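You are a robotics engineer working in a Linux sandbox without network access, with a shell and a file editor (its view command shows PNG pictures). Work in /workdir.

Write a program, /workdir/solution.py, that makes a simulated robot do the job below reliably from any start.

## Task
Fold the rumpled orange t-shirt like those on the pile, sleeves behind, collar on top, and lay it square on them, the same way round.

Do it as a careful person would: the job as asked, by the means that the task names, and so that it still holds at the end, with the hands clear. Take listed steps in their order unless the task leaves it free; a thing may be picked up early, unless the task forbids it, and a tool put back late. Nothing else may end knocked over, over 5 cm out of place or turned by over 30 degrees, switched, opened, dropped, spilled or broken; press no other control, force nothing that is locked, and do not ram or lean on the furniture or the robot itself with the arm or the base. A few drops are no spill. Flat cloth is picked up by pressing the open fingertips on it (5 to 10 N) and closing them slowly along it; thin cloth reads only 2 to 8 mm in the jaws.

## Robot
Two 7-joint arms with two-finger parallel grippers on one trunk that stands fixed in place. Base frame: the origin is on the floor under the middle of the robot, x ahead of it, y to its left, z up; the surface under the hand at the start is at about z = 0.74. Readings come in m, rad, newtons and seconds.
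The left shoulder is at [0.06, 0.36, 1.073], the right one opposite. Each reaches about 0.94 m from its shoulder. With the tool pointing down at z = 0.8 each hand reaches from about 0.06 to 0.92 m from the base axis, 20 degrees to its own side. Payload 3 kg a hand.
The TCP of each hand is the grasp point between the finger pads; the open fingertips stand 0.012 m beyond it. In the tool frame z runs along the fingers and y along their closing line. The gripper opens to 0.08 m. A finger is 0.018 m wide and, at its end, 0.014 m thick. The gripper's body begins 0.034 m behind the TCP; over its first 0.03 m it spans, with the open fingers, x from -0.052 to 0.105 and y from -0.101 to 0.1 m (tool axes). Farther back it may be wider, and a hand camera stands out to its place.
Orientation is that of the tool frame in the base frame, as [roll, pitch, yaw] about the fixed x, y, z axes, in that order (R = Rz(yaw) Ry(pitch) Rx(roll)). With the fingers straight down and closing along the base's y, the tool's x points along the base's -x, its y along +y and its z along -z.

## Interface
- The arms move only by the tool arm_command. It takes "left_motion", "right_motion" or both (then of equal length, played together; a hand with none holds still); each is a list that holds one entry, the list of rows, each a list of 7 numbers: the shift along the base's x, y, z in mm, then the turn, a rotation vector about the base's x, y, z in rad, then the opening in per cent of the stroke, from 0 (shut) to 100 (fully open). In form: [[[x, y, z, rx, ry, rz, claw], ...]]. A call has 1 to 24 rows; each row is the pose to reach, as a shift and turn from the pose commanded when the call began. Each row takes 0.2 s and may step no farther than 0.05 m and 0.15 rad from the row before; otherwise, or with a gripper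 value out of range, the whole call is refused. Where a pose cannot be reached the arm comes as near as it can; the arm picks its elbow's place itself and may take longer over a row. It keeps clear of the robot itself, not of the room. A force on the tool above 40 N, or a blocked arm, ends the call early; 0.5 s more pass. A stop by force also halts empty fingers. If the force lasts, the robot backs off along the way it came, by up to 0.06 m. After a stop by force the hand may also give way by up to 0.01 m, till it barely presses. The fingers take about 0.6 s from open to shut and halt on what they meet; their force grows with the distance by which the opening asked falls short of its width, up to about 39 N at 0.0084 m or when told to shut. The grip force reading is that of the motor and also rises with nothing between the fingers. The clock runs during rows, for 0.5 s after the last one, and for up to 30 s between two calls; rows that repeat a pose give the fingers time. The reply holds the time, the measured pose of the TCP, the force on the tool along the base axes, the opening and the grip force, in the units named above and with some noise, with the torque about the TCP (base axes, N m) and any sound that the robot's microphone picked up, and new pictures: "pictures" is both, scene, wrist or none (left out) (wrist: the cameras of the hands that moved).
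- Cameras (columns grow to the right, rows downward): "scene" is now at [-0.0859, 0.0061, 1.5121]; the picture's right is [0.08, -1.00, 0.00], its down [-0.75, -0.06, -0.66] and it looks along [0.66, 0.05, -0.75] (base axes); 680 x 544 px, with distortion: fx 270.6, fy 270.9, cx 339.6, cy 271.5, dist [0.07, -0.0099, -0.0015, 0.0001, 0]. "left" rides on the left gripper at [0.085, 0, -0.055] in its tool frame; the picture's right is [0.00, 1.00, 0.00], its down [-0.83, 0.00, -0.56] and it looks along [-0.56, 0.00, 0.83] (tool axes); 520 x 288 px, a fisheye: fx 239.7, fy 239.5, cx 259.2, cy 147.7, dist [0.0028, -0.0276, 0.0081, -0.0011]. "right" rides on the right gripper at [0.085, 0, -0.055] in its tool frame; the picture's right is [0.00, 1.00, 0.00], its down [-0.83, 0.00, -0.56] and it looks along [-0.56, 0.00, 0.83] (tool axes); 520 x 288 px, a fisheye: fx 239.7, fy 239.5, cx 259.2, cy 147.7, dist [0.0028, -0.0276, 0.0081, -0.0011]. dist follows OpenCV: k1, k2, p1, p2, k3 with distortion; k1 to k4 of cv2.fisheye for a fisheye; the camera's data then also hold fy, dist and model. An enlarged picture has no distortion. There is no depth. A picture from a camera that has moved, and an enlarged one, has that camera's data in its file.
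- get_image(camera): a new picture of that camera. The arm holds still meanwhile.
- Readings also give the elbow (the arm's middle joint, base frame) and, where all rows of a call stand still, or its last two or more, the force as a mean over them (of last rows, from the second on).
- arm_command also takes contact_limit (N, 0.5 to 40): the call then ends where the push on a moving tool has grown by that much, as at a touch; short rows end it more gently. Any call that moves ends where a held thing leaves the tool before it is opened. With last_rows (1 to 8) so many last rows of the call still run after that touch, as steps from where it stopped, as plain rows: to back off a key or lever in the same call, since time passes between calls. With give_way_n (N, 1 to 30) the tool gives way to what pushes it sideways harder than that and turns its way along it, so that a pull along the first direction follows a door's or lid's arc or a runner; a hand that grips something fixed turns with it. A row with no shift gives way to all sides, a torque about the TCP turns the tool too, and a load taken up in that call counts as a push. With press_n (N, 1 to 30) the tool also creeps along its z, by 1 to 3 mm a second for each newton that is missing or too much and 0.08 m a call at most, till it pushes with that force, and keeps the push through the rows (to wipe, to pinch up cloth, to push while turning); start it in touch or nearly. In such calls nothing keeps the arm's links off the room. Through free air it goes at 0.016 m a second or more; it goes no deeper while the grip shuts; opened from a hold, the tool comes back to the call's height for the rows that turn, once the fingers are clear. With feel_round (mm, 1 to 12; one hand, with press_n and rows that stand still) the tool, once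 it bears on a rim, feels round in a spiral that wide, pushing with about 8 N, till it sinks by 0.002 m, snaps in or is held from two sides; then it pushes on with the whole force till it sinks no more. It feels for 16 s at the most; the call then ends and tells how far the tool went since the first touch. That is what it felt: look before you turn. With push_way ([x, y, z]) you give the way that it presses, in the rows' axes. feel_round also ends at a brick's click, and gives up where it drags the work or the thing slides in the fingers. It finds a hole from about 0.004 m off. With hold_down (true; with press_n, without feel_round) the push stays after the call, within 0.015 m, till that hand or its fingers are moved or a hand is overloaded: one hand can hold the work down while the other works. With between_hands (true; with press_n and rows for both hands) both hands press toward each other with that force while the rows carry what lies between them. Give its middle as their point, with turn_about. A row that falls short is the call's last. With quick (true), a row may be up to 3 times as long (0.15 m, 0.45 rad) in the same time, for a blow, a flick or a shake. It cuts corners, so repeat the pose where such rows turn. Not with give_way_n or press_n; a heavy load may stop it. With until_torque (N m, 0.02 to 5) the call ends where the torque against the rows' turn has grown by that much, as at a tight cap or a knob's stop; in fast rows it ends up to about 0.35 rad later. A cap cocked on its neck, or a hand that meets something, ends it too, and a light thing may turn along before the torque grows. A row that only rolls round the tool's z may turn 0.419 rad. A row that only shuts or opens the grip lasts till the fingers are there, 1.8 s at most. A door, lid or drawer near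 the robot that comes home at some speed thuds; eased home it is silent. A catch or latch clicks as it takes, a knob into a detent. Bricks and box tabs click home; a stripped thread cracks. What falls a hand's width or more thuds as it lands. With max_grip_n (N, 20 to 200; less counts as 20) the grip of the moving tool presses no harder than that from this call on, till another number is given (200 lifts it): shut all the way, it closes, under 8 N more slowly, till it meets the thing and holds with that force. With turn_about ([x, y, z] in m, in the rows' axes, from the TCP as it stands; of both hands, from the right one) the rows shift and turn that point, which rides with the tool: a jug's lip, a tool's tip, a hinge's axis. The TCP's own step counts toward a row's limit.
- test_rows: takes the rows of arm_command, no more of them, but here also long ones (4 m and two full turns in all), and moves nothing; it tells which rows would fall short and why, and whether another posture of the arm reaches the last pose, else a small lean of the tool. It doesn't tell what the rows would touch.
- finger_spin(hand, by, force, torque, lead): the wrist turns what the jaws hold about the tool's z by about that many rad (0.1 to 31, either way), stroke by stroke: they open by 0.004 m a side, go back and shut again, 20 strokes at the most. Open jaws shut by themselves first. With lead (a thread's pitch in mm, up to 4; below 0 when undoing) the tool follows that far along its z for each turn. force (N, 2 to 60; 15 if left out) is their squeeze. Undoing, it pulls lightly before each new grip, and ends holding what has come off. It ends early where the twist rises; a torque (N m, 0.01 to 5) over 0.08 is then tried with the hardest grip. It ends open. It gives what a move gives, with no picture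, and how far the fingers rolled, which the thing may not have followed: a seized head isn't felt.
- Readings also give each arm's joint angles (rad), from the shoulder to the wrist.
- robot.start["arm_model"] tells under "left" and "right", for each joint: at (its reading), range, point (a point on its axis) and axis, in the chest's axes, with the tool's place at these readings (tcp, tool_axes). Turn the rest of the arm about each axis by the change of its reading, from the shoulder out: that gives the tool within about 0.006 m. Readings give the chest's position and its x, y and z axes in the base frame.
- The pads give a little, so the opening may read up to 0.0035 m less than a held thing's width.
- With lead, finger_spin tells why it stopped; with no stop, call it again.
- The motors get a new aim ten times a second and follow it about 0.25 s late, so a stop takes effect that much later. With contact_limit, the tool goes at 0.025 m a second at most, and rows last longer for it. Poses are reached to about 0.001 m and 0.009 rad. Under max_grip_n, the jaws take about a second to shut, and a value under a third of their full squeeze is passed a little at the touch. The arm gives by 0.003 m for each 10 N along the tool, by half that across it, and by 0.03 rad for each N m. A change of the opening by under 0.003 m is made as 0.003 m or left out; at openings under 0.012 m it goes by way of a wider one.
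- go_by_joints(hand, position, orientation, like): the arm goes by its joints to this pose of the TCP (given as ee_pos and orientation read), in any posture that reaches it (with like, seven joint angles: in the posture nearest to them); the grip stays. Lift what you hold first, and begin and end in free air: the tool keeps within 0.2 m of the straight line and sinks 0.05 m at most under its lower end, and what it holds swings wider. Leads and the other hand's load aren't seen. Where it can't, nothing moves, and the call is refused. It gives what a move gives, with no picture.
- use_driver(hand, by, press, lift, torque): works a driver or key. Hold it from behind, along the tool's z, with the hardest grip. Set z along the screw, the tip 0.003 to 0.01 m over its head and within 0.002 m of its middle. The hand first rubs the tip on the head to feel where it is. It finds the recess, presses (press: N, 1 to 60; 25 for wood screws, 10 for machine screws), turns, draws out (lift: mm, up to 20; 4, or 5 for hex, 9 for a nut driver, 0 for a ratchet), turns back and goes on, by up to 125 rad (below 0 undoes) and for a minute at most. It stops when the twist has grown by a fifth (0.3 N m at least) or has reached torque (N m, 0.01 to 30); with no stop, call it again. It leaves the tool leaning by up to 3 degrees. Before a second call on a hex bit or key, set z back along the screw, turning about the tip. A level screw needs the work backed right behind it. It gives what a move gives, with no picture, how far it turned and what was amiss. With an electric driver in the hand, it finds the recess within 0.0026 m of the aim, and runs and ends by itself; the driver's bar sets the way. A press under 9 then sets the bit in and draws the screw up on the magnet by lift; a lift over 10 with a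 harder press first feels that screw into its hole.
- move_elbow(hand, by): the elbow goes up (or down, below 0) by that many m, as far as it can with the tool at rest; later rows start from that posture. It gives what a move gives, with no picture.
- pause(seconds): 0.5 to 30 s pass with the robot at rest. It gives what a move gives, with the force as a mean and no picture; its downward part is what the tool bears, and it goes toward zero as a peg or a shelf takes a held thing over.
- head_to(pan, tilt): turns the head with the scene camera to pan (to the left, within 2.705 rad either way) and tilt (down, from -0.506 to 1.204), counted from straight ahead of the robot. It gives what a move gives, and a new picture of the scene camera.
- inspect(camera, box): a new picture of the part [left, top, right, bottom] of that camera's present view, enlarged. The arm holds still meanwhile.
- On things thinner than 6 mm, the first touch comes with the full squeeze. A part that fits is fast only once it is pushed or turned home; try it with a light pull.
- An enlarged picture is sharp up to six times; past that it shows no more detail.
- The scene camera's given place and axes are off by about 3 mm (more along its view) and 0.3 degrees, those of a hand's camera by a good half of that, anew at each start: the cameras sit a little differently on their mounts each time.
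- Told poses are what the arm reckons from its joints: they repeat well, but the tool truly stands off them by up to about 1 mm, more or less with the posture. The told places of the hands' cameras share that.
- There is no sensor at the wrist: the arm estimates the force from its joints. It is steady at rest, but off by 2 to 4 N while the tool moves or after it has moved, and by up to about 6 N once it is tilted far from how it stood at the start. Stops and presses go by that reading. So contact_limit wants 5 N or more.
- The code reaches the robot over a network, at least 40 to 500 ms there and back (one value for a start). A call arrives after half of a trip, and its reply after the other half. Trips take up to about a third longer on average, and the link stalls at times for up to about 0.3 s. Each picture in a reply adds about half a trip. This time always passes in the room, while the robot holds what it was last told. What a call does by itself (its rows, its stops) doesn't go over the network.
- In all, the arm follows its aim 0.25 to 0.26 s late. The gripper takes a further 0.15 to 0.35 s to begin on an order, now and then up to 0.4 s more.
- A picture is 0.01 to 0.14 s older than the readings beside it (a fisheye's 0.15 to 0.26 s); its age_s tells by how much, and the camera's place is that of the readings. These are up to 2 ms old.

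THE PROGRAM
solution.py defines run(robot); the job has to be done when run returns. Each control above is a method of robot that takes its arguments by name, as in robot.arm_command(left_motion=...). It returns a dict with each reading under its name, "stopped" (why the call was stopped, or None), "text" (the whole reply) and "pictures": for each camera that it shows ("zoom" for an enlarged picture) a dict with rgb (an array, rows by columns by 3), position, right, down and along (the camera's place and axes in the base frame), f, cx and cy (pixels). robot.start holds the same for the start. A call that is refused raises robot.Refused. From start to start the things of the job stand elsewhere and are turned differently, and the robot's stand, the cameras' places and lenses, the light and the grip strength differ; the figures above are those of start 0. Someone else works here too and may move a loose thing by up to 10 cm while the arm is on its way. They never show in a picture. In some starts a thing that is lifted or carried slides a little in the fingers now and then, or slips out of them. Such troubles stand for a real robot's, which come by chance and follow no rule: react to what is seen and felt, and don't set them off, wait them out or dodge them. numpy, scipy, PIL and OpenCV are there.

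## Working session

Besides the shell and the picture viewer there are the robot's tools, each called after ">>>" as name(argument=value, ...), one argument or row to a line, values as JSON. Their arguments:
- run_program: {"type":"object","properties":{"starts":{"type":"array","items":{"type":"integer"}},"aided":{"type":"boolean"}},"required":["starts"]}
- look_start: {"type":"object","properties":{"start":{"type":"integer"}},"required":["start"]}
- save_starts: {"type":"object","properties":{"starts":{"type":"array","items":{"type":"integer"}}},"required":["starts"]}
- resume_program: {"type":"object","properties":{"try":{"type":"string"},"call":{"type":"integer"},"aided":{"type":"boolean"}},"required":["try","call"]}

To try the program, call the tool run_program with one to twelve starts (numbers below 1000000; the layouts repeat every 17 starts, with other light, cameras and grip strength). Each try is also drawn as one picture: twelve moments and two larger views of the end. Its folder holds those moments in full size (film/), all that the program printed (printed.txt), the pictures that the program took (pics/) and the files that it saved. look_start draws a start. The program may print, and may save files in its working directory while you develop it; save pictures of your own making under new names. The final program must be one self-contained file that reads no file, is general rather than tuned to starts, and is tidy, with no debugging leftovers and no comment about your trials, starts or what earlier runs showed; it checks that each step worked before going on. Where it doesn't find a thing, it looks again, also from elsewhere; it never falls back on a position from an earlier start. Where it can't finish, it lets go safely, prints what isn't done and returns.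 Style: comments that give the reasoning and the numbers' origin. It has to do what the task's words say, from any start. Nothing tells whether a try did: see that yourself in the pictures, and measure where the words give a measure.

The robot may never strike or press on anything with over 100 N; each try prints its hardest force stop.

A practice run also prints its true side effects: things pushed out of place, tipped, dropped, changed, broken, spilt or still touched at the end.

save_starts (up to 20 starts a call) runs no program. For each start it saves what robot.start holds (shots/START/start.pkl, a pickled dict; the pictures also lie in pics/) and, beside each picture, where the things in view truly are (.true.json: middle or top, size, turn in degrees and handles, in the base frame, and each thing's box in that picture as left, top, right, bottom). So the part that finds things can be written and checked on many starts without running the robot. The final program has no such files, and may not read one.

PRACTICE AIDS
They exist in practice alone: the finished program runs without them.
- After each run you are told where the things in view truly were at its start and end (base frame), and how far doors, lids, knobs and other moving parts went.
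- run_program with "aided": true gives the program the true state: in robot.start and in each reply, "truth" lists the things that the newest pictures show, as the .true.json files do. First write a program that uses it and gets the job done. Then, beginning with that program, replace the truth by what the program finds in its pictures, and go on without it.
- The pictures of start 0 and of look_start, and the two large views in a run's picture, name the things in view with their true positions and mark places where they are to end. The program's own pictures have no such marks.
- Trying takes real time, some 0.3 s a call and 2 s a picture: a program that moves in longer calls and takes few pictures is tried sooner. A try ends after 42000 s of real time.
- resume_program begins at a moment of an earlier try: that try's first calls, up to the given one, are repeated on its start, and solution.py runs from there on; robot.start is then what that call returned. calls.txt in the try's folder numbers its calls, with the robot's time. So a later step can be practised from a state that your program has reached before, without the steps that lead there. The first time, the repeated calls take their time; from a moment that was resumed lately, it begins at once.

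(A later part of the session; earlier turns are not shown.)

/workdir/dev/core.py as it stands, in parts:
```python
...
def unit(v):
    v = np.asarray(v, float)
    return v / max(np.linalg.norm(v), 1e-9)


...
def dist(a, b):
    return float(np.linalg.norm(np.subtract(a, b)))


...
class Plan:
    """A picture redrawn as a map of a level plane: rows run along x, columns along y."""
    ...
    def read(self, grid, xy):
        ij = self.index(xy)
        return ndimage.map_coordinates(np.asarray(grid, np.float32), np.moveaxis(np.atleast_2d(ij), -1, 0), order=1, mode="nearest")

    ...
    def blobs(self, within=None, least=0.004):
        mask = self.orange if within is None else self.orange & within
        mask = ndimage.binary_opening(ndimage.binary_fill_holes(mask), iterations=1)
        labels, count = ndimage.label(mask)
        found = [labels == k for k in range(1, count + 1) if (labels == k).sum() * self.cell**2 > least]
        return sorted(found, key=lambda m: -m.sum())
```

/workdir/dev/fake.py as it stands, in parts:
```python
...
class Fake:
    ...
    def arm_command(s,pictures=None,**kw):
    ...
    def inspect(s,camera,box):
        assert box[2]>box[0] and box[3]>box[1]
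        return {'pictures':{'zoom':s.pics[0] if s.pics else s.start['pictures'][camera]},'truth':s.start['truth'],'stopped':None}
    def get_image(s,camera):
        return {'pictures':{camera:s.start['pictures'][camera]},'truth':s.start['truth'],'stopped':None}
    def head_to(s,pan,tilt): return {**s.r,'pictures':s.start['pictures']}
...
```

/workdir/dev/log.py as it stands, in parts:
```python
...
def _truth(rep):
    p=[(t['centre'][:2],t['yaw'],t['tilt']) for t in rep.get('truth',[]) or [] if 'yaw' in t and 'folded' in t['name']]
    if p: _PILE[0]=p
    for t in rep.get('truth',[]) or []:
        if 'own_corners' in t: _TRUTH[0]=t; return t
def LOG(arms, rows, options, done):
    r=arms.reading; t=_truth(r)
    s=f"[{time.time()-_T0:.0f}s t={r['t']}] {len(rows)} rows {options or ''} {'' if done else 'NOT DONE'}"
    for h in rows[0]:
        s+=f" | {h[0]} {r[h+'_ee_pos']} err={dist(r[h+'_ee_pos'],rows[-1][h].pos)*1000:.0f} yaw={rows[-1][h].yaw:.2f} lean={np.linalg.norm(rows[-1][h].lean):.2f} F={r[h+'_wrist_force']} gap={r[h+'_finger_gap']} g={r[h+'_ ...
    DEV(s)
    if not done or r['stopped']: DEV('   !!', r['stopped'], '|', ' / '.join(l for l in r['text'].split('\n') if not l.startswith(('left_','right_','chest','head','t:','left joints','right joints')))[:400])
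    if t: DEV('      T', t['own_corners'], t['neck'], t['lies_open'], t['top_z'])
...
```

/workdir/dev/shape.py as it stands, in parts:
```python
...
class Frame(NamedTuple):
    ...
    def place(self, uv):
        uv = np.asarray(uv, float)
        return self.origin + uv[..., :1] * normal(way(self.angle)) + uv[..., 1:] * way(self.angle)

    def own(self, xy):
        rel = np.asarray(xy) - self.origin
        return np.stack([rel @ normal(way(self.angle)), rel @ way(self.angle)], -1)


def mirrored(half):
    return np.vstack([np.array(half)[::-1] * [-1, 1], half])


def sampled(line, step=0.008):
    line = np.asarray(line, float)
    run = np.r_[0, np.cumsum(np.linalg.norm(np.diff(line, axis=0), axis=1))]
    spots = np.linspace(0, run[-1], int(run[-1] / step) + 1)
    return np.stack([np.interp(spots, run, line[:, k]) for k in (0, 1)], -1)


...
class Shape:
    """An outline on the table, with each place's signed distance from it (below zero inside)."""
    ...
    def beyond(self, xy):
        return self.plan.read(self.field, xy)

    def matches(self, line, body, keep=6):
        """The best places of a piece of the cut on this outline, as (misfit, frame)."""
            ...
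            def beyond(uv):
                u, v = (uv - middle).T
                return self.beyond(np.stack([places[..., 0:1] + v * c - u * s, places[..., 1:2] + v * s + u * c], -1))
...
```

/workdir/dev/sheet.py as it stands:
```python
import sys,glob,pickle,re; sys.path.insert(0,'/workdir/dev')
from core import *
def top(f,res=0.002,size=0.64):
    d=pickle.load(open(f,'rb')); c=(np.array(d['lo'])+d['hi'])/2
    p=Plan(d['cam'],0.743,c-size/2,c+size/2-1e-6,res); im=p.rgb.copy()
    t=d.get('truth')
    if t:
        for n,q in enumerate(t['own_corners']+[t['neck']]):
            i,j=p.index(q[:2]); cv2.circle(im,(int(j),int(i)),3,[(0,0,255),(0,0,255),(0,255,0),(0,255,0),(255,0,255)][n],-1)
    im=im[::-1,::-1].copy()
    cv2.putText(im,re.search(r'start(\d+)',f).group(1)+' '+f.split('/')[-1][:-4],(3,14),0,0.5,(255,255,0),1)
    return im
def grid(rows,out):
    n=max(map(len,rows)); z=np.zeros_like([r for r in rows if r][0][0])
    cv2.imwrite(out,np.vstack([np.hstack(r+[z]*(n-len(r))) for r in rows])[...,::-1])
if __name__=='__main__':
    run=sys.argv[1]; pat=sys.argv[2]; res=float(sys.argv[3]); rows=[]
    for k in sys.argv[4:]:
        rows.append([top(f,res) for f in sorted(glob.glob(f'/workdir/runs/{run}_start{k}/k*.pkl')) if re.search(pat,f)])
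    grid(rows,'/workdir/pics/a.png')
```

View /workdir/pics/a.png

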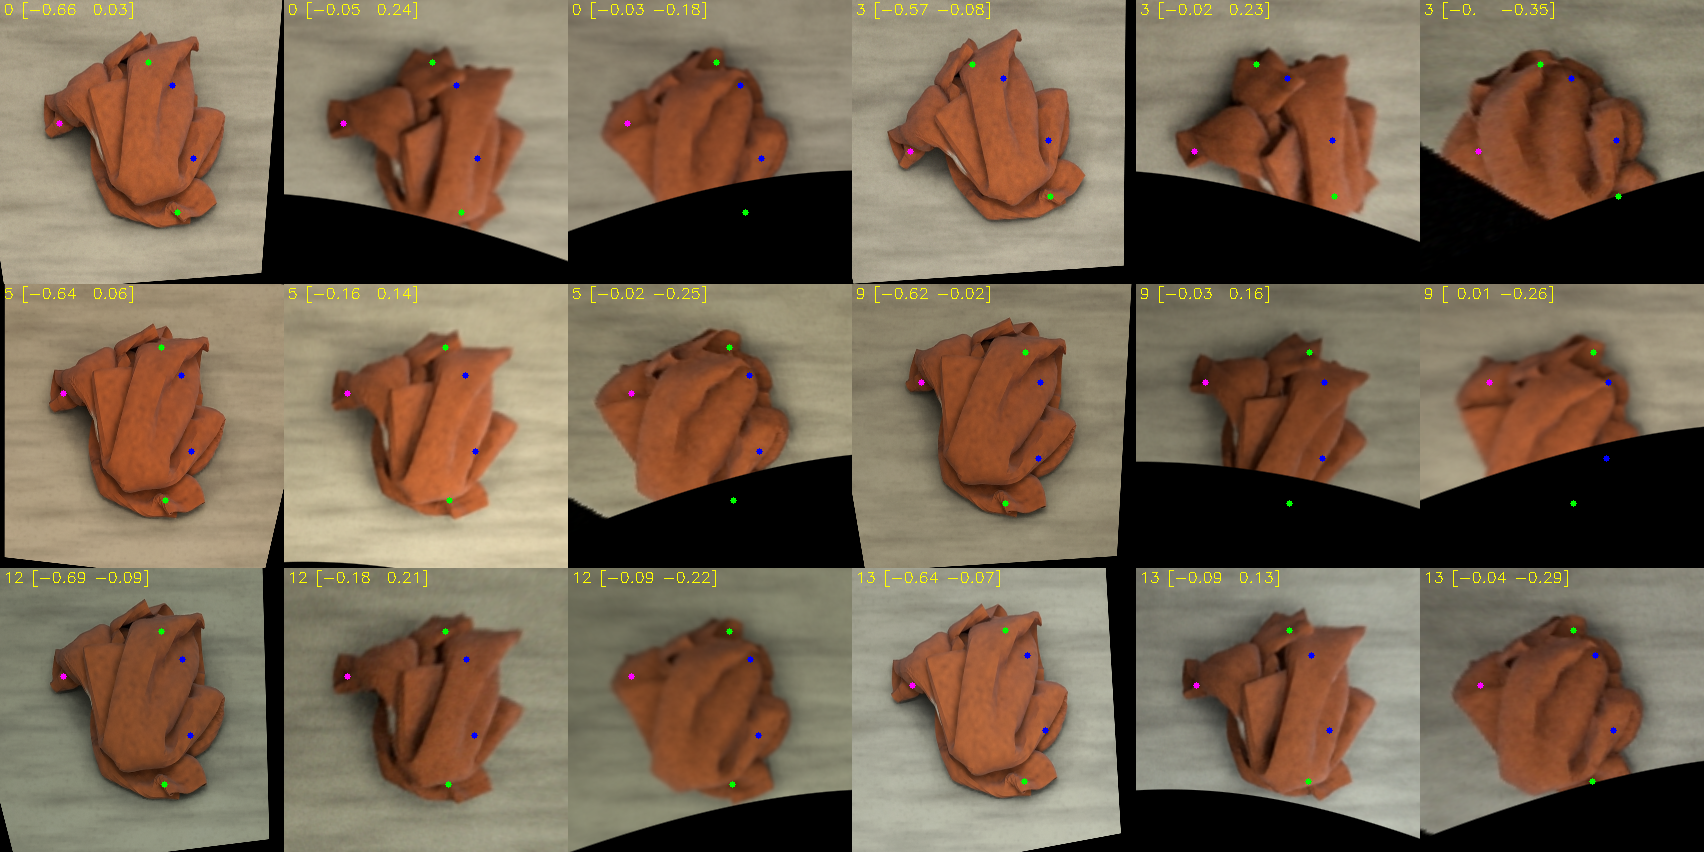

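```bash
cd /workdir; cat > dev/t3.py <<'E'
import sys,glob,pickle,re,time
exec(open('/workdir/dev/core.py').read()+open('/workdir/dev/shape.py').read())
sys.path.insert(0,'/workdir/dev')
from sheet import grid
def load(f,cell=0.0015):
    d=pickle.load(open(f,'rb')); c=(np.array(d['lo'])+d['hi'])/2
    p=Plan(d['cam'],0.743,c-0.34,c+0.34-1e-6,cell); return Shape(p,p.blobs()[0]),d['truth']
C=[(0.0,0.419),(0.018,0.4205),(0.034,0.425),(0.049,0.435),(0.061,0.422),(0.08,0.415)]
NECK=sampled(mirrored(C),0.003)
YB=mirrored([(0.03,0.39),(0.07,0.38),(0.05,0.35)])
def shoulders(s,fr):
    out=[]
    uv=fr.own(s.rim)
    for sd in (1,-1):
        base=np.array([sd*0.061,0.422]); d=np.linalg.norm(uv-base,axis=1)
        nom=unit(np.array([sd*0.125,0.399])-base)
        ring=uv[abs(d-0.068)<0.003]
        p=ring[np.argmax((ring-base)@nom)]
        ang=math.acos(np.clip(unit(p-base)@nom,-1,1))
        dev=abs(s.beyond(fr.place(np.linspace(base,p,10)))).max()
        out.append((round(ang,2),round(dev*1000,1)))
    return out
for f in sorted(glob.glob('/workdir/runs/004_*/k*.pkl')):
    if not re.search('rope|two|end',f): continue
    s,t=load(f); t0=time.time()
    y=s.matches(NECK,YB)
    neck=np.array(t['neck'][:2])
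    ok=[dist(fr.place([0,0.419]),neck)<0.025 for c,fr in y]
    print(f[14:-4],f'{s.area:.3f}',[(round(c*1000,1),'T' if o else '-',shoulders(s,fr)) for (c,fr),o in zip(y[:3],ok) if c<0.002 or o])
E
python3 dev/t3.py
```

```text
004_start0/k02_rope 0.057 []
004_start0/k05_two 0.096 [(1.0, 'T', [(0.08, np.float32(2.0)), (0.0, np.float32(3.1))])]
004_start0/k08_end 0.107 []
004_start1/k02_rope 0.050 []
004_start1/k05_two 0.053 []
004_start1/k08_two 0.052 []
004_start1/k12_end 0.057 []
004_start10/k02_rope 0.052 []
004_start10/k05_two 0.064 []
004_start10/k08_two 0.125 [(2.5, 'T', [(0.24, np.float32(4.4)), (0.19, np.float32(5.9))])]
004_start10/k11_end 0.139 [(1.6, 'T', [(0.09, np.float32(3.3)), (0.06, np.float32(3.2))])]
004_start12/k02_rope 0.051 []
004_start12/k05_two 0.044 [(2.1, 'T', [(0.15, np.float32(1.4)), (0.35, np.float32(0.9))])]
004_start12/k08_end 0.055 [(3.3, 'T', [(0.58, np.float32(7.7)), (0.08, np.float32(1.4))])]
004_start13/k02_rope 0.042 []
004_start13/k05_two 0.087 []
004_start13/k08_two 0.088 []
004_start13/k12_end 0.087 []
004_start15/k02_rope 0.054 []
004_start15/k05_two 0.100 [(1.5, 'T', [(0.06, np.float32(3.5)), (0.01, np.float32(3.0))])]
004_start15/k08_end 0.026 []
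004_start2/k02_rope 0.043 []
004_start2/k05_two 0.108 [(1.1, 'T', [(0.08, np.float32(1.6)), (0.02, np.float32(1.3))])]
004_start2/k08_end 0.109 []
004_start3/k02_rope 0.068 [(1.7, 'T', [(0.1, np.float32(3.6)), (0.06, np.float32(2.7))])]
004_start3/k05_two 0.110 []
004_start3/k08_end 0.104 []
004_start5/k02_rope 0.045 []
004_start5/k05_two 0.076 [(3.0, 'T', [(0.49, np.float32(9.2)), (1.25, np.float32(11.3))])]
004_start5/k09_end 0.076 []
004_start7/k02_rope 0.044 []
004_start7/k05_two 0.079 []
004_start7/k08_two 0.123 [(1.8, 'T', [(0.09, np.float32(12.0)), (0.18, np.float32(1.1))])]
004_start7/k11_end 0.123 [(1.7, 'T', [(0.74, np.float32(4.5)), (0.09, np.float32(3.2))])]
004_start8/k02_rope 0.049 [(3.4, 'T', [(1.11, np.float32(4.1)), (0.82, np.float32(9.1))])]
004_start8/k05_two 0.073 []
004_start8/k09_end 0.071 []
004_start9/k02_rope 0.052 []
004_start9/k05_two 0.039 []
004_start9/k08_two 0.140 [(1.8, 'T', [(0.16, np.float32(3.4)), (0.14, np.float32(1.1))])]
004_start9/k11_end 0.103 [(2.4, 'T', [(0.08, np.float32(3.4)), (0.18, np.float32(1.5))])]
```

```bash
cd /workdir; cat >> dev/t3.py <<'E'
E
python3 - <<'E'
src=open('/workdir/dev/t3.py').read().split("for f in sorted")[0]
exec(src)
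fs=[];prof=[]
for f in sorted(glob.glob('/workdir/runs/004_*/k*.pkl')):
    if not re.search('rope|two|end',f): continue
    s,t=load(f); y=s.matches(NECK,YB); neck=np.array(t['neck'][:2])
    for c,fr in y:
        if dist(fr.place([0,0.419]),neck)>0.025: fs.append((round(c*1000,1),f[14:-4],[(a,float(b)) for a,b in shoulders(s,fr)]))
        elif c<0.0026:
            prof.append(s.beyond(fr.place(NECK)))
for x in sorted(fs)[:10]: print(x)
P=np.array(prof); P=(P+P[:,::-1])/2; m=np.median(P,0)
for q,v in list(zip(NECK,m))[len(m)//2::2]: print(q.round(4),round(v*1000,1))
E
```

```text
(2.2, '004_start9/k11_end', [(0.58, 5.0), (0.14, 4.800000190734863)])
(2.4, '004_start0/k02_rope', [(0.6, 9.5), (0.33, 4.0)])
(2.4, '004_start2/k02_rope', [(0.64, 6.300000190734863), (0.06, 4.099999904632568)])
(2.4, '004_start9/k08_two', [(0.6, 6.0), (0.21, 5.099999904632568)])
(2.5, '004_start1/k12_end', [(1.16, 14.0), (0.52, 5.0)])
(2.6, '004_start13/k02_rope', [(0.24, 5.300000190734863), (0.85, 9.300000190734863)])
(2.6, '004_start15/k02_rope', [(0.31, 2.299999952316284), (0.51, 6.099999904632568)])
(2.7, '004_start0/k02_rope', [(0.34, 2.5999999046325684), (1.04, 20.700000762939453)])
(2.7, '004_start13/k08_two', [(0.57, 21.0), (0.78, 15.199999809265137)])
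(2.7, '004_start15/k02_rope', [(0.0, 7.699999809265137), (1.25, 12.5)])
[0.    0.419] -0.8
[0.006  0.4195] -0.3
[0.012 0.42 ] -0.1
[0.0181 0.4205] -0.3
[0.0239 0.4222] -0.4
[0.0297 0.4238] 0.1
[0.0353 0.4259] 0.1
[0.0403 0.4292] 1.5
[0.0454 0.4326] 1.7
[0.0501 0.4338] 1.8
[0.0542 0.4293] -1.0
[0.0583 0.4249] -1.0
[0.063  0.4213] -1.3
[0.0687 0.4192] -0.2
[0.0743 0.4171] 0.9
[0.08  0.415] 1.1
```

```bash
cd /workdir; mkdir -p dev/old; cp dev/core.py dev/shape.py dev/old/; cat > dev/a_head.py <<'E'
"""Folds a rumpled t-shirt like those on the pile and lays it square on them.

1. Survey the table and the pile.
2. Unfold: hang the shirt from one tip, then from two, until its hem or its shoulders lie free.
   Held by those, it is laid flat, face down, with the collar toward the robot.
3. Fold both sides in by their sleeves, then the collar half over the hem half. The print and
   the collar are now on top, and the collar points away from the robot.
4. Draw the packet onto the pile by its side edge.

Every step is judged from a new picture. After a bad one the work goes back to step 2.
"""
import math
from typing import NamedTuple

import cv2
import numpy as np
from scipy import ndimage, optimize
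from scipy.spatial.transform import Rotation

HANDS = ("left", "right")
SIDE = {"left": 1, "right": -1}
UP = np.array([0.0, 0.0, 1.0])
TOLD_TOP = 0.74      # the table's height as told; it is felt before any cloth is touched
TIP = 0.012          # the fingertips stand this far beyond the TCP
HALF_FINGER = 0.009
CRAMPED = 0.35       # nearer than this to its shoulder, a hand meets its own arm's foot
# Corners of the gripper's body and camera in tool axes, from the told sizes.
BODY = np.array([(x, y, z) for x in (-0.055, 0.12) for y in (-0.102, 0.102) for z in (-0.034, -0.11)])


class Mishap(Exception):
    """A step didn't work, but the job can go on from what is seen next."""


class GiveUp(Exception):
    """The job can't be finished."""


def unit(v):
    v = np.asarray(v, float)
    return v / max(np.linalg.norm(v), 1e-9)


def heading(v):
    return math.atan2(v[1], v[0])


def way(angle):
    return np.array([np.cos(angle), np.sin(angle)])


def normal(v):
    return np.array([-v[1], v[0]])


def wrap(angle):
    return (angle + math.pi) % (2 * math.pi) - math.pi


def dist(a, b):
    return float(np.linalg.norm(np.subtract(a, b)))


def at(xy, z):
    return np.array([xy[0], xy[1], z], float)


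class Frame(NamedTuple):
    """Axes on the table: v runs along the angle, u to the left of it."""
    origin: np.ndarray
    angle: float

    def place(self, uv):
        uv = np.asarray(uv, float)
        return self.origin + uv[..., :1] * normal(way(self.angle)) + uv[..., 1:] * way(self.angle)

    def own(self, xy):
        rel = np.asarray(xy) - self.origin
        return np.stack([rel @ normal(way(self.angle)), rel @ way(self.angle)], -1)


# ---------------------------------------------------------------- arms

class Pose(NamedTuple):
    """A hand's pose. At yaw 0 the jaws close along y and the camera is on the robot's side.

    lean is a level vector: the way the fingers tip from straight down, as long as the angle.
    """
    pos: np.ndarray
    yaw: float
    lean: np.ndarray
    claw: float

    def rotation(self):
        tip = Rotation.from_rotvec([self.lean[1], -self.lean[0], 0.0])
        return tip * Rotation.from_euler("z", self.yaw) * Rotation.from_euler("y", math.pi)

    def toward(self, other, share):
        return Pose(*(a + (b - a) * share for a, b in zip(self, other)))

    def shifted(self, by):
        return self._replace(pos=self.pos + by)

    def body(self):
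        return self.pos + self.rotation().apply(BODY)


def shoulder(hand):
    return np.array([0.06, 0.36 * SIDE[hand], 1.073])


def outward(hand, pos):
    return unit(np.asarray(pos)[:2] - shoulder(hand)[:2])


def reaches(hand, pos, lean):
    """Whether the wrist stays within the arm's length (link sizes from the arm model)."""
    size = np.linalg.norm(lean)
    axis = at(unit(lean) * math.sin(size), -math.cos(size))
    arm = pos - 0.207 * axis - shoulder(hand)
    along = arm @ axis
    return math.hypot(along, np.linalg.norm(arm - along * axis) - 0.088) <= 0.69


def lean_to_reach(hand, pos, toward, most):
    """The least lean along `toward` that brings pos within reach, or None."""
    for size in np.arange(0, most + 1e-6, 0.025):
        if reaches(hand, pos, toward * size):
            return toward * size
    return None


def wrist_room(hand, pos, yaw):
    """How far the last joint is from the ends of its range (from the arm model)."""
    joint = SIDE[hand] * (yaw - heading(outward(hand, pos)))
    return min(joint + 3.648, 2.077 - joint)


def apart(one, other):
    """Whether two hands keep 15 mm between their bodies, seen from above."""
    a, b = one.body()[:, :2], other.body()[:, :2]
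    ways = [way(yaw + k * math.pi / 2) for yaw in (one.yaw, other.yaw) for k in range(4)]
    return any((a @ w).min() - (b @ w).max() > 0.015 for w in ways)


class Arms:
    """Turns poses in the base frame into the rows of arm_command."""

    def __init__(self, robot):
        self.robot = robot
        self.reading = robot.start
        self.pose = {}
        for hand in HANDS:
            shut = self.reading[hand + "_grip_force"] > 3
            self.note(hand, 0.0 if shut else min(100.0, self.gap(hand) / 0.0008))

    def note(self, hand, claw):
        """Takes the hand's pose from the last reading."""
        pos = np.array(self.reading[hand + "_ee_pos"], float)
        turn = Rotation.from_euler("xyz", self.reading[hand + "_orientation"])
        axis = turn.apply(UP)
        lean = unit(axis[:2]) * math.acos(min(1.0, -axis[2]))
        upright = Rotation.from_rotvec([-lean[1], lean[0], 0.0]) * turn
        yaw = heading(-upright.apply([1.0, 0, 0]))
        # The last joint tells which whole turn the yaw is on.
        about = heading(outward(hand, pos)) + SIDE[hand] * self.reading[hand + "_joint angles"][6]
        self.pose[hand] = Pose(pos, about + wrap(yaw - about), lean, claw)

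    def gap(self, hand):
        return self.reading[hand + "_finger_gap"]

    def holds(self, hand):
        """Thin cloth reads 2 mm or more in shut jaws; empty ones read under 1 mm."""
        return self.pose[hand].claw == 0 and self.gap(hand) > 0.0012

    def aim(self, hand, pos, yaw=None, claw=None, lean=None):
        """A pose at pos, upright or leaning outward just enough to reach it."""
        now = self.pose[hand]
        pos = np.asarray(pos, float)
        if lean is None or not reaches(hand, pos, lean):
            lean = lean_to_reach(hand, pos, outward(hand, pos), 1.3)
        if lean is None:
            lean = outward(hand, pos) * 1.1
        return Pose(pos, now.yaw if yaw is None else yaw, lean, now.claw if claw is None else claw)

    def send(self, rows, **options):
        motion = {}
        for hand in rows[0]:
            base = self.pose[hand]
            back = base.rotation().inv()
            motion[hand + "_motion"] = [[[*map(float, (row[hand].pos - base.pos) * 1000),
                                          *map(float, (row[hand].rotation() * back).as_rotvec()),
                                          float(np.clip(row[hand].claw, 0, 100))] for row in rows]]
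        self.reading = self.robot.arm_command(pictures="none", **motion, **options)
        done = not self.reading["stopped"]
        for hand, goal in rows[-1].items():
            self.note(hand, goal.claw)
            done &= dist(self.pose[hand].pos, goal.pos) < (0.05 if "press_n" in options else 0.015)
        LOG(self, rows, options, done)  #DEV
        return done

    def try_move(self, *stages, **options):
        """Goes straight from stage to stage; tells whether the hands got there.

        A stage gives poses by hand, and may ask for at least so many "rows" or a shorter "step".
        Rows stay a little under the limits of 0.05 m and 0.15 rad.
        """
        hands = [h for h in HANDS if any(h in stage for stage in stages)]
        now = {h: self.pose[h] for h in hands}
        rows = []
        for stage in stages:
            goal = {h: stage.get(h, now[h]) for h in hands}
            count = stage.get("rows", 1)
            for h in hands:
                count = max(count, math.ceil(dist(goal[h].pos, now[h].pos) / stage.get("step", 0.047)),
                            math.ceil(self.turn(now[h], goal[h]) / 0.14))
            rows += [{h: now[h].toward(goal[h], k / count) for h in hands} for k in range(1, count + 1)]
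            now = goal
        while rows:
            # A rotation vector can't tell a turn of more than half a circle.
            count = 1
            while count < min(24, len(rows)) and all(self.turn(self.pose[h], rows[count][h]) < 2.9 for h in hands):
                count += 1
            if not self.send(rows[:count], **options):
                return False
            rows = rows[count:]
        return True

    @staticmethod
    def turn(one, other):
        return abs(one.yaw - other.yaw) + dist(one.lean, other.lean)

    def move(self, *stages, **options):
        if not self.try_move(*stages, **options):
            raise Mishap(self.reading["stopped"] or "a hand fell short of its place")

    def untwist(self, hand):
        """Brings an arm whose elbow has swung aside back to the upright posture."""
        joints = self.reading[hand + "_joint angles"]
        if max(abs(joints[0]), abs(joints[2]), abs(joints[4])) < 0.7:
            return
        pose = self.pose[hand]
        try:
            self.reading = self.robot.go_by_joints(
                hand=hand, position=pose.pos.tolist(), orientation=pose.rotation().as_euler("xyz").tolist(),
                like=[0, 0, 0, 2.0, 0, 1.13, -0.5])
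        except self.robot.Refused:
            return
        self.note(hand, pose.claw)
        DEV("   untwist", hand, joints, self.reading[hand + "_joint angles"])  #DEV


E
cat > dev/b_eyes.py <<'E'
# ---------------------------------------------------------------- pictures

def project(cam, points):
    rel = np.asarray(points, float) - cam["position"]
    depth = np.maximum(rel @ cam["along"], 1e-3)
    x, y = rel @ cam["right"] / depth, rel @ cam["down"] / depth
    k = cam.get("dist")
    if k is not None and cam.get("model") == "fisheye":
        r = np.hypot(x, y) + 1e-9
        t = np.arctan(r)
        grow = t * (1 + k[0] * t**2 + k[1] * t**4 + k[2] * t**6 + k[3] * t**8) / r
        x, y = x * grow, y * grow
    elif k is not None:
        r2 = np.minimum(x * x + y * y, 4.0)
        grow = 1 + k[0] * r2 + k[1] * r2**2 + k[4] * r2**3
        x, y = (x * grow + 2 * k[2] * x * y + k[3] * (r2 + 2 * x * x),
                y * grow + k[2] * (r2 + 2 * y * y) + 2 * k[3] * x * y)
    return np.stack([cam["f"] * x + cam["cx"], cam.get("fy", cam["f"]) * y + cam["cy"]], -1)


class Plan:
    """A picture redrawn as a map of the level plane at z: rows run along x, columns along y."""

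    def __init__(self, cam, z, low, high, cell=0.0015):
        self.cam, self.z, self.low, self.cell = cam, z, np.array(low, float), cell
        xs, ys = (np.arange(a, b, cell) for a, b in zip(low, high))
        self.xy = np.stack(np.meshgrid(xs, ys, indexing="ij"), -1)
        uv = project(cam, np.dstack([self.xy, np.full(self.xy.shape[:2], z)])).astype(np.float32)
        self.seen = ((uv > 1) & (uv < np.array(cam["rgb"].shape[1::-1]) - 2)).all(-1)
        self.rgb = cv2.remap(cam["rgb"], uv[..., 0], uv[..., 1], cv2.INTER_LINEAR)
        # A ratio hardly depends on the light: about 0.35 on the cloth, under 0.08 on table and print.
        soft = cv2.GaussianBlur(self.rgb.astype(np.float32), (0, 0), 0.8)
        self.orange = (soft[..., 0] - soft[..., 1]) / (soft[..., 0] + soft[..., 1] + 12) > 0.17

    def read(self, grid, xy):
        ij = (np.atleast_2d(xy) - self.low) / self.cell
        return ndimage.map_coordinates(np.asarray(grid, np.float32), np.moveaxis(ij, -1, 0), order=1, mode="nearest")

    def inside(self, corners):
        """The cells within the convex hull of these points."""
        hull = cv2.convexHull(np.round((corners - self.low) / self.cell).astype(np.int32)[:, ::-1].copy())
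        return cv2.fillConvexPoly(np.zeros(self.orange.shape, np.uint8), hull, 1) > 0

    def shapes(self, within=True):
        """The orange patches of over 40 square cm, largest first."""
        mask = ndimage.binary_opening(ndimage.binary_fill_holes(self.orange & within))
        labels, count = ndimage.label(mask)
        sizes = np.bincount(labels.ravel())[1:] * self.cell**2
        return [Shape(self, labels == k + 1) for k in np.argsort(-sizes) if sizes[k] > 0.004]


def sampled(line, step=0.008):
    line = np.asarray(line, float)
    run = np.r_[0, np.cumsum(np.linalg.norm(np.diff(line, axis=0), axis=1))]
    spots = np.linspace(0, run[-1], int(run[-1] / step) + 1)
    return np.stack([np.interp(spots, run, line[:, k]) for k in (0, 1)], -1)


def mirrored(half):
    return np.vstack([np.array(half)[::-1] * [-1, 1], half])


# The shirt's cut, measured on it lying flat: u across from its middle, v from the hem to the collar.
NECK_BASE = np.array([0.061, 0.423])
SHOULDER = np.array([0.125, 0.399])
SLEEVE_TIP = np.array([0.257, 0.325])
HEM_CORNER = np.array([0.158, 0.0])
LENGTH = 0.435
PRINT_RADIUS = 0.044
COLLAR = sampled(mirrored([(0, 0.42), (0.018, 0.421), (0.034, 0.425), (0.049, 0.433), NECK_BASE, (0.08, 0.414)]), 0.003)
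HEM = sampled(mirrored([HEM_CORNER, (0.16, 0.12)]))
CUT = mirrored([HEM_CORNER, (0.161, 0.25), (0.2, 0.249), SLEEVE_TIP, (0.144, 0.392), (0.049, LENGTH)])
# Places that must be covered with cloth where that piece of the outline is what it seems.
BELOW_COLLAR = mirrored([(0.03, 0.39), (0.07, 0.38), (0.05, 0.35)])
ABOVE_HEM = mirrored([(0.05, 0.04), (0.12, 0.06), (0.05, 0.14)])


class Spot(NamedTuple):
    """A point on the cloth's edge, and the way from there into the cloth."""
    xy: np.ndarray
    inward: np.ndarray
    pointed: bool = True


class Shape:
    """An outline on a plan, with each place's signed distance from it (below zero inside)."""

    def __init__(self, plan, mask):
        self.plan, self.mask = plan, mask
        self.points = plan.xy[mask]
        self.centre = self.points.mean(0)
        self.area = mask.sum() * plan.cell**2
        rims, _ = cv2.findContours(mask.astype(np.uint8), cv2.RETR_EXTERNAL, cv2.CHAIN_APPROX_NONE)
        rim = plan.low + max(rims, key=len)[:, 0, ::-1] * plan.cell
        self.rim = sampled(ndimage.gaussian_filter1d(np.vstack([rim, rim[:1]]), 1.5, axis=0, mode="wrap"), 0.003)[:-1]
        outside, inside = ndimage.distance_transform_edt(~mask), ndimage.distance_transform_edt(mask)
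        self.field = ndimage.gaussian_filter(np.where(mask, 0.5 - inside, outside - 0.5), 0.8) * plan.cell

    def beyond(self, xy):
        return self.plan.read(self.field, xy)

    def spot(self, xy):
        """The outline's nearest point, facing the cloth within 5 cm of it."""
        edge = self.rim[np.argmin(np.linalg.norm(self.rim - xy, axis=1))]
        return Spot(edge, unit(self.points[np.linalg.norm(self.points - edge, axis=1) < 0.05].mean(0) - edge))

    def tip(self, toward):
        return self.spot(self.rim[np.argmax(self.rim @ toward)])

    def print_centre(self):
        """The middle of the pale print, or None where less than 5 square cm of it shows."""
        pale = self.plan.xy[(self.field < -0.003) & ~self.plan.orange]
        if len(pale) * self.plan.cell**2 < 0.0005:
            return None
        pale = pale[np.linalg.norm(pale - np.median(pale, axis=0), axis=1) < 1.5 * PRINT_RADIUS]
        return pale.mean(0) if len(pale) else None

    def box(self):
        """The smallest rectangle round it, as a frame at its middle with v the long way, and its size."""
        centre, size, degrees = cv2.minAreaRect(self.rim.astype(np.float32))
        angle = math.radians(degrees) + (math.pi / 2 if size[1] > size[0] else 0)
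        return Frame(np.array(centre), angle), np.sort(size)

    def matches(self, line, covered, keep=5):
        """The best places of a piece of the cut on this outline, as (mean misfit, frame)."""
        middle = line.mean(0)

        def misfit(places):
            c, s = np.cos(places[..., 2:3]), np.sin(places[..., 2:3])

            def beyond(uv):
                u, v = (uv - middle).T
                return self.beyond(np.stack([places[..., 0:1] + v * c - u * s, places[..., 1:2] + v * s + u * c], -1))
            return np.concatenate([beyond(line), np.maximum(beyond(covered), 0)], -1)

        # Try one point of the piece on every part of the rim at every turn, then refine the best.
        anchor = line[np.argmin(abs(line[:, 0]))] - middle
        turns = np.arange(0, 2 * math.pi, 0.1)
        spots = self.rim[::2, None] - anchor[0] * normal(way(turns)).T - anchor[1] * way(turns).T
        places = np.dstack([spots, np.broadcast_to(turns, spots.shape[:2])]).reshape(-1, 3)
        cost = np.minimum(np.abs(misfit(places)), 0.02).mean(-1)
        found = []
        for _ in range(keep):
            first = places[np.argmin(cost)]
            cost[(np.linalg.norm(places[:, :2] - first[:2], axis=1) < 0.03) & (abs(wrap(places[:, 2] - first[2])) < 0.4)] = 1
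            fit = optimize.least_squares(lambda p: misfit((first + p - 1)[None])[0], np.ones(3), loss="soft_l1",
                                         f_scale=0.003, x_scale=[0.01, 0.01, 0.05], diff_step=5e-4, max_nfev=25)
            best = first + fit.x - 1
            frame = Frame(best[:2], float(wrap(best[2])))
            found.append((float(np.abs(fit.fun).sum() / len(line)), frame._replace(origin=frame.place(-middle))))
        return sorted(found, key=lambda f: f[0])

    def shoulders(self):
        """Both shoulders, where the collar's notch shows with a straight slope on either side."""
        for misfit, frame in self.matches(COLLAR, BELOW_COLLAR):
            if misfit > 0.0024:
                break
            spots = []
            for side in ([1, 1], [-1, 1]):
                base, slope = frame.place(NECK_BASE * side), frame.place(SHOULDER * side) - frame.place(NECK_BASE * side)
                ring = self.rim[abs(np.linalg.norm(self.rim - base, axis=1) - np.linalg.norm(slope)) < 0.003]
                end = ring[np.argmax(ring @ slope)]
                straight = abs(self.beyond(np.linspace(base, end, 10))).max() < 0.006
                if straight and abs(wrap(heading(end - base) - heading(slope))) < 0.4:
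                    spots.append(Spot(end, -way(frame.angle), False))
            DEV("   collar", round(misfit * 1000, 1), len(spots))  #DEV
            if len(spots) == 2:
                return spots
        return None

    def hem_corners(self):
        """Both corners of the hem, where it lies free with the sides running up from it."""
        misfit, frame = self.matches(HEM, ABOVE_HEM)[0]
        DEV("   hem", round(misfit * 1000, 1))  #DEV
        if misfit > 0.0042:
            return None
        corners = [self.tip(unit(frame.place([side, -1]) - frame.origin)) for side in (1, -1)]
        near = [frame.place(HEM_CORNER * [side, 1]) for side in (1, -1)]
        return [c if dist(c.xy, xy) < 0.03 else self.spot(xy) for c, xy in zip(corners, near)]

    def flat_frame(self):
        """The shirt's frame, where hem, sides and collar all lie as they are cut."""
        misfit, frame = self.matches(np.vstack([HEM, COLLAR[::2]]), np.vstack([ABOVE_HEM, BELOW_COLLAR]), 3)[0]
        collar = abs(self.beyond(frame.place(COLLAR))).mean()
        DEV("   flat", round(misfit * 1000, 1), round(collar * 1000, 1), round(self.area, 3))  #DEV
        return frame if misfit < 0.0045 and collar < 0.0055 else None


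class Table(NamedTuple):
    near: float
    far: float
    right: float
    left: float

    def room(self, xy):
        """How far points lie within the edges."""
        x, y = np.moveaxis(np.asarray(xy), -1, 0)
        return np.minimum(np.minimum(x - self.near, self.far - x), np.minimum(y - self.right, self.left - y))

    def clears(self, pose):
        """Walls may stand right at the far and left edges: the whole hand keeps 3 cm from them."""
        body = np.vstack([pose.body(), pose.pos])
        return body[:, 0].max() < self.far - 0.03 and body[:, 1].max() < self.left - 0.03


def find_table(cam):
    """The light table top stands square to the robot; its edges are the steepest steps in brightness."""
    plan = Plan(cam, TOLD_TOP, (0.1, -1.0), (1.3, 1.0), 0.004)
    light = np.log(plan.rgb[..., 1] + 8.0)
    xs, ys = plan.xy[:, 0, 0], plan.xy[0, :, 1]
    # Medians along each edge pass over the arms and the shirts.
    rise = np.median(ndimage.gaussian_filter(light, 1.2, order=(1, 0))[:, abs(ys) < 0.4], axis=1)
    near = xs[np.argmax(np.where(xs < 0.6, rise, 0))]
    far = xs[np.argmin(np.where(xs > near + 0.4, rise, 0))]
    rise = np.median(ndimage.gaussian_filter(light, 1.2, order=(0, 1))[(xs > near + 0.1) & (xs < far)], axis=0)
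    return Table(near, far, ys[np.argmax(np.where(ys < -0.3, rise, 0))], ys[np.argmin(np.where(ys > 0.3, rise, 0))])


class Folded(NamedTuple):
    """A folded shirt: its frame (at its middle, v toward the collar), width and length, and top."""
    frame: Frame
    size: np.ndarray
    top: float
    print_at: np.ndarray
    shape: Shape

    def corners(self, margin=0.0):
        return self.frame.place(mirrored([(1, 1), (1, -1)]) * (self.size / 2 + margin))

    def beyond(self, xy):
        """How far points lie outside its rectangle."""
        return (abs(self.frame.own(xy)) - self.size / 2).max(-1)


class Eyes:
    """The cameras. The scene camera's told place is corrected against a hand's camera."""

    def __init__(self, robot):
        self.robot = robot
        self.offset = np.zeros(3)
        # Straight ahead and 50 degrees down, the whole table is in view.
        self.scene = robot.head_to(pan=0.0, tilt=0.87)["pictures"]["scene"]

    def corrected(self, cam):
        return {**cam, "position": np.asarray(cam["position"]) + self.offset}

    def take(self, camera):
        reply = self.robot.get_image(camera=camera)
        _truth(reply)  #DEV
        cam = reply["pictures"][camera]
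        return self.corrected(cam) if camera == "scene" else cam

    def enlarged(self, z, low, high):
        """A plan of this part of the table, from an enlarged scene picture."""
        uv = project(self.corrected(self.scene), [(x, y, z) for x in (low[0], high[0]) for y in (low[1], high[1])])
        limit = np.array(self.scene["rgb"].shape[1::-1]) - 1
        box = np.r_[np.clip(uv.min(0), 0, limit), np.clip(uv.max(0), 0, limit)]
        reply = self.robot.inspect(camera="scene", box=[int(v) for v in box])
        _truth(reply)  #DEV
        return Plan(self.corrected(reply["pictures"]["zoom"]), z, low, high)


E
cat > /tmp/t4.py <<'E'
import sys,glob,pickle,re,time,json
exec(open('/workdir/dev/a_head.py').read()+open('/workdir/dev/b_eyes.py').read())
out=[]
def DEV(*a): out.append(' '.join(map(str,a)).strip())
for k in range(17):
    s=pickle.load(open(f'/workdir/shots/{k}/start.pkl','rb')); cam=s['pictures']['scene']; t=find_table(cam)
    p=Plan(cam,0.745,(t.near-0.03,t.right),(t.far,t.left),0.004)
    print(k,np.round(t,3),[(round(x.area,3),round(x.area/np.prod(x.box()[1]),2),None if x.print_centre() is None else x.print_centre().round(2).tolist()) for x in p.shapes()])
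for f in sorted(glob.glob('/workdir/runs/004_*/k*.pkl')):
    if not re.search('rope|two|end',f): continue
    d=pickle.load(open(f,'rb')); c=(np.array(d['lo'])+d['hi'])/2; s=Plan(d['cam'],0.743,c-0.34,c+0.34).shapes()[0]; out.clear(); t0=time.time()
    r=[s.shoulders() is not None,s.hem_corners() is not None,s.flat_frame() is not None]
    if any(r) or len(out)>2: print(f[14:-4],r,out,round(time.time()-t0,1))
E
python3 /tmp/t4.py
```

```text
0 [ 0.288  0.996 -0.748  0.656] [(np.float64(0.045), np.float64(0.94), [0.5, -0.47]), (np.float64(0.03), np.float64(0.73), None)]
1 [ 0.188  0.884 -0.692  0.7  ] [(np.float64(0.043), np.float64(0.96), [0.38, -0.42]), (np.float64(0.029), np.float64(0.77), None)]
2 [ 0.272  0.976 -0.856  0.54 ] [(np.float64(0.043), np.float64(0.97), [0.55, -0.47]), (np.float64(0.029), np.float64(0.73), None)]
3 [ 0.232  0.944 -0.752  0.652] [(np.float64(0.043), np.float64(0.96), [0.42, -0.39]), (np.float64(0.029), np.float64(0.76), None)]
4 [ 0.424  1.152 -0.744  0.664] [(np.float64(0.045), np.float64(0.94), [0.68, -0.44]), (np.float64(0.031), np.float64(0.72), None)]
5 [ 0.236  0.932 -0.84   0.544] [(np.float64(0.044), np.float64(0.97), [0.55, -0.5]), (np.float64(0.031), np.float64(0.74), None)]
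6 [ 0.24   0.948 -0.66   0.748] [(np.float64(0.044), np.float64(0.96), [0.43, -0.2]), (np.float64(0.03), np.float64(0.76), None)]
7 [ 0.284  0.98  -0.644  0.748] [(np.float64(0.043), np.float64(0.96), [0.59, -0.25]), (np.float64(0.03), np.float64(0.74), None)]
8 [ 0.24   0.944 -0.744  0.66 ] [(np.float64(0.043), np.float64(0.96), [0.54, -0.41]), (np.float64(0.029), np.float64(0.73), None)]
9 [ 0.292  1.    -0.804  0.604] [(np.float64(0.045), np.float64(0.96), [0.43, -0.44]), (np.float64(0.031), np.float64(0.77), None)]
10 [ 0.284  0.996 -0.792  0.604] [(np.float64(0.044), np.float64(0.97), [0.57, -0.35]), (np.float64(0.031), np.float64(0.71), None)]
11 [ 0.38   1.108 -0.904  0.512] [(np.float64(0.046), np.float64(0.95), [0.62, -0.45]), (np.float64(0.031), np.float64(0.72), None)]
12 [ 0.28   0.992 -0.704  0.7  ] [(np.float64(0.043), np.float64(0.96), [0.49, -0.31]), (np.float64(0.029), np.float64(0.75), None)]
13 [ 0.24   0.94  -0.736  0.66 ] [(np.float64(0.042), np.float64(0.96), [0.47, -0.3]), (np.float64(0.028), np.float64(0.77), None)]
14 [ 0.232  0.948 -0.756  0.652] [(np.float64(0.042), np.float64(0.97), [0.43, -0.35]), (np.float64(0.029), np.float64(0.74), None)]
15 [ 0.236  0.944 -0.752  0.656] [(np.float64(0.044), np.float64(0.97), [0.47, -0.4]), (np.float64(0.03), np.float64(0.72), None)]
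16 [ 0.192  0.892 -0.888  0.504] [(np.float64(0.043), np.float64(0.96), [0.38, -0.4]), (np.float64(0.029), np.float64(0.75), None)]
004_start0/k02_rope [False, False, False] ['collar 2.0 1', 'hem 8.2', 'flat 42.0 24.0 0.057'] 0.3
004_start0/k05_two [True, False, False] ['collar 0.9 2', 'hem 11.6', 'flat 14.6 15.6 0.095'] 0.3
004_start0/k08_end [False, True, False] ['hem 2.5', 'flat 16.9 26.7 0.107'] 0.3
004_start1/k12_end [False, False, False] ['collar 2.2 0', 'hem 8.7', 'flat 36.2 30.8 0.057'] 0.3
004_start10/k02_rope [False, False, False] ['collar 2.2 1', 'hem 7.9', 'flat 49.8 28.5 0.052'] 0.3
004_start10/k11_end [True, True, True] ['collar 1.7 2', 'hem 2.4', 'flat 2.4 2.1 0.139'] 0.3
004_start12/k05_two [True, False, False] ['collar 1.8 2', 'hem 11.7', 'flat 56.9 26.7 0.044'] 0.3
004_start13/k02_rope [False, False, False] ['collar 2.2 1', 'hem 6.1', 'flat 56.7 33.5 0.042'] 0.2
004_start13/k08_two [False, False, False] ['collar 2.4 0', 'hem 13.9', 'flat 15.6 13.7 0.088'] 0.3
004_start15/k02_rope [False, False, False] ['collar 2.3 0', 'hem 7.8', 'flat 66.7 19.5 0.054'] 0.3
004_start15/k05_two [True, False, False] ['collar 1.4 2', 'hem 6.9', 'flat 11.9 20.2 0.099'] 0.3
004_start2/k02_rope [False, False, False] ['collar 2.2 1', 'hem 8.7', 'flat 61.4 36.4 0.043'] 0.2
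004_start2/k05_two [True, False, False] ['collar 0.7 2', 'hem 10.7', 'flat 13.9 14.1 0.107'] 0.3
004_start2/k08_end [False, True, False] ['hem 2.8', 'flat 19.3 29.4 0.109'] 0.3
004_start3/k02_rope [True, False, False] ['collar 1.9 2', 'hem 6.8', 'flat 41.1 25.8 0.068'] 0.3
004_start3/k05_two [False, True, False] ['hem 1.3', 'flat 18.8 29.3 0.109'] 0.3
004_start3/k08_end [False, True, False] ['hem 1.2', 'flat 16.0 24.0 0.103'] 0.3
004_start7/k08_two [False, False, False] ['collar 1.6 1', 'hem 4.9', 'flat 15.6 15.4 0.122'] 0.3
004_start7/k11_end [False, True, True] ['collar 1.9 1', 'collar 2.2 0', 'hem 2.8', 'flat 3.2 2.9 0.123'] 0.3
004_start9/k08_two [True, True, True] ['collar 1.6 2', 'hem 1.1', 'flat 2.4 4.7 0.14'] 0.3
004_start9/k11_end [True, False, False] ['collar 1.7 1', 'collar 2.1 2', 'hem 5.1', 'flat 21.6 31.9 0.103'] 0.3
```

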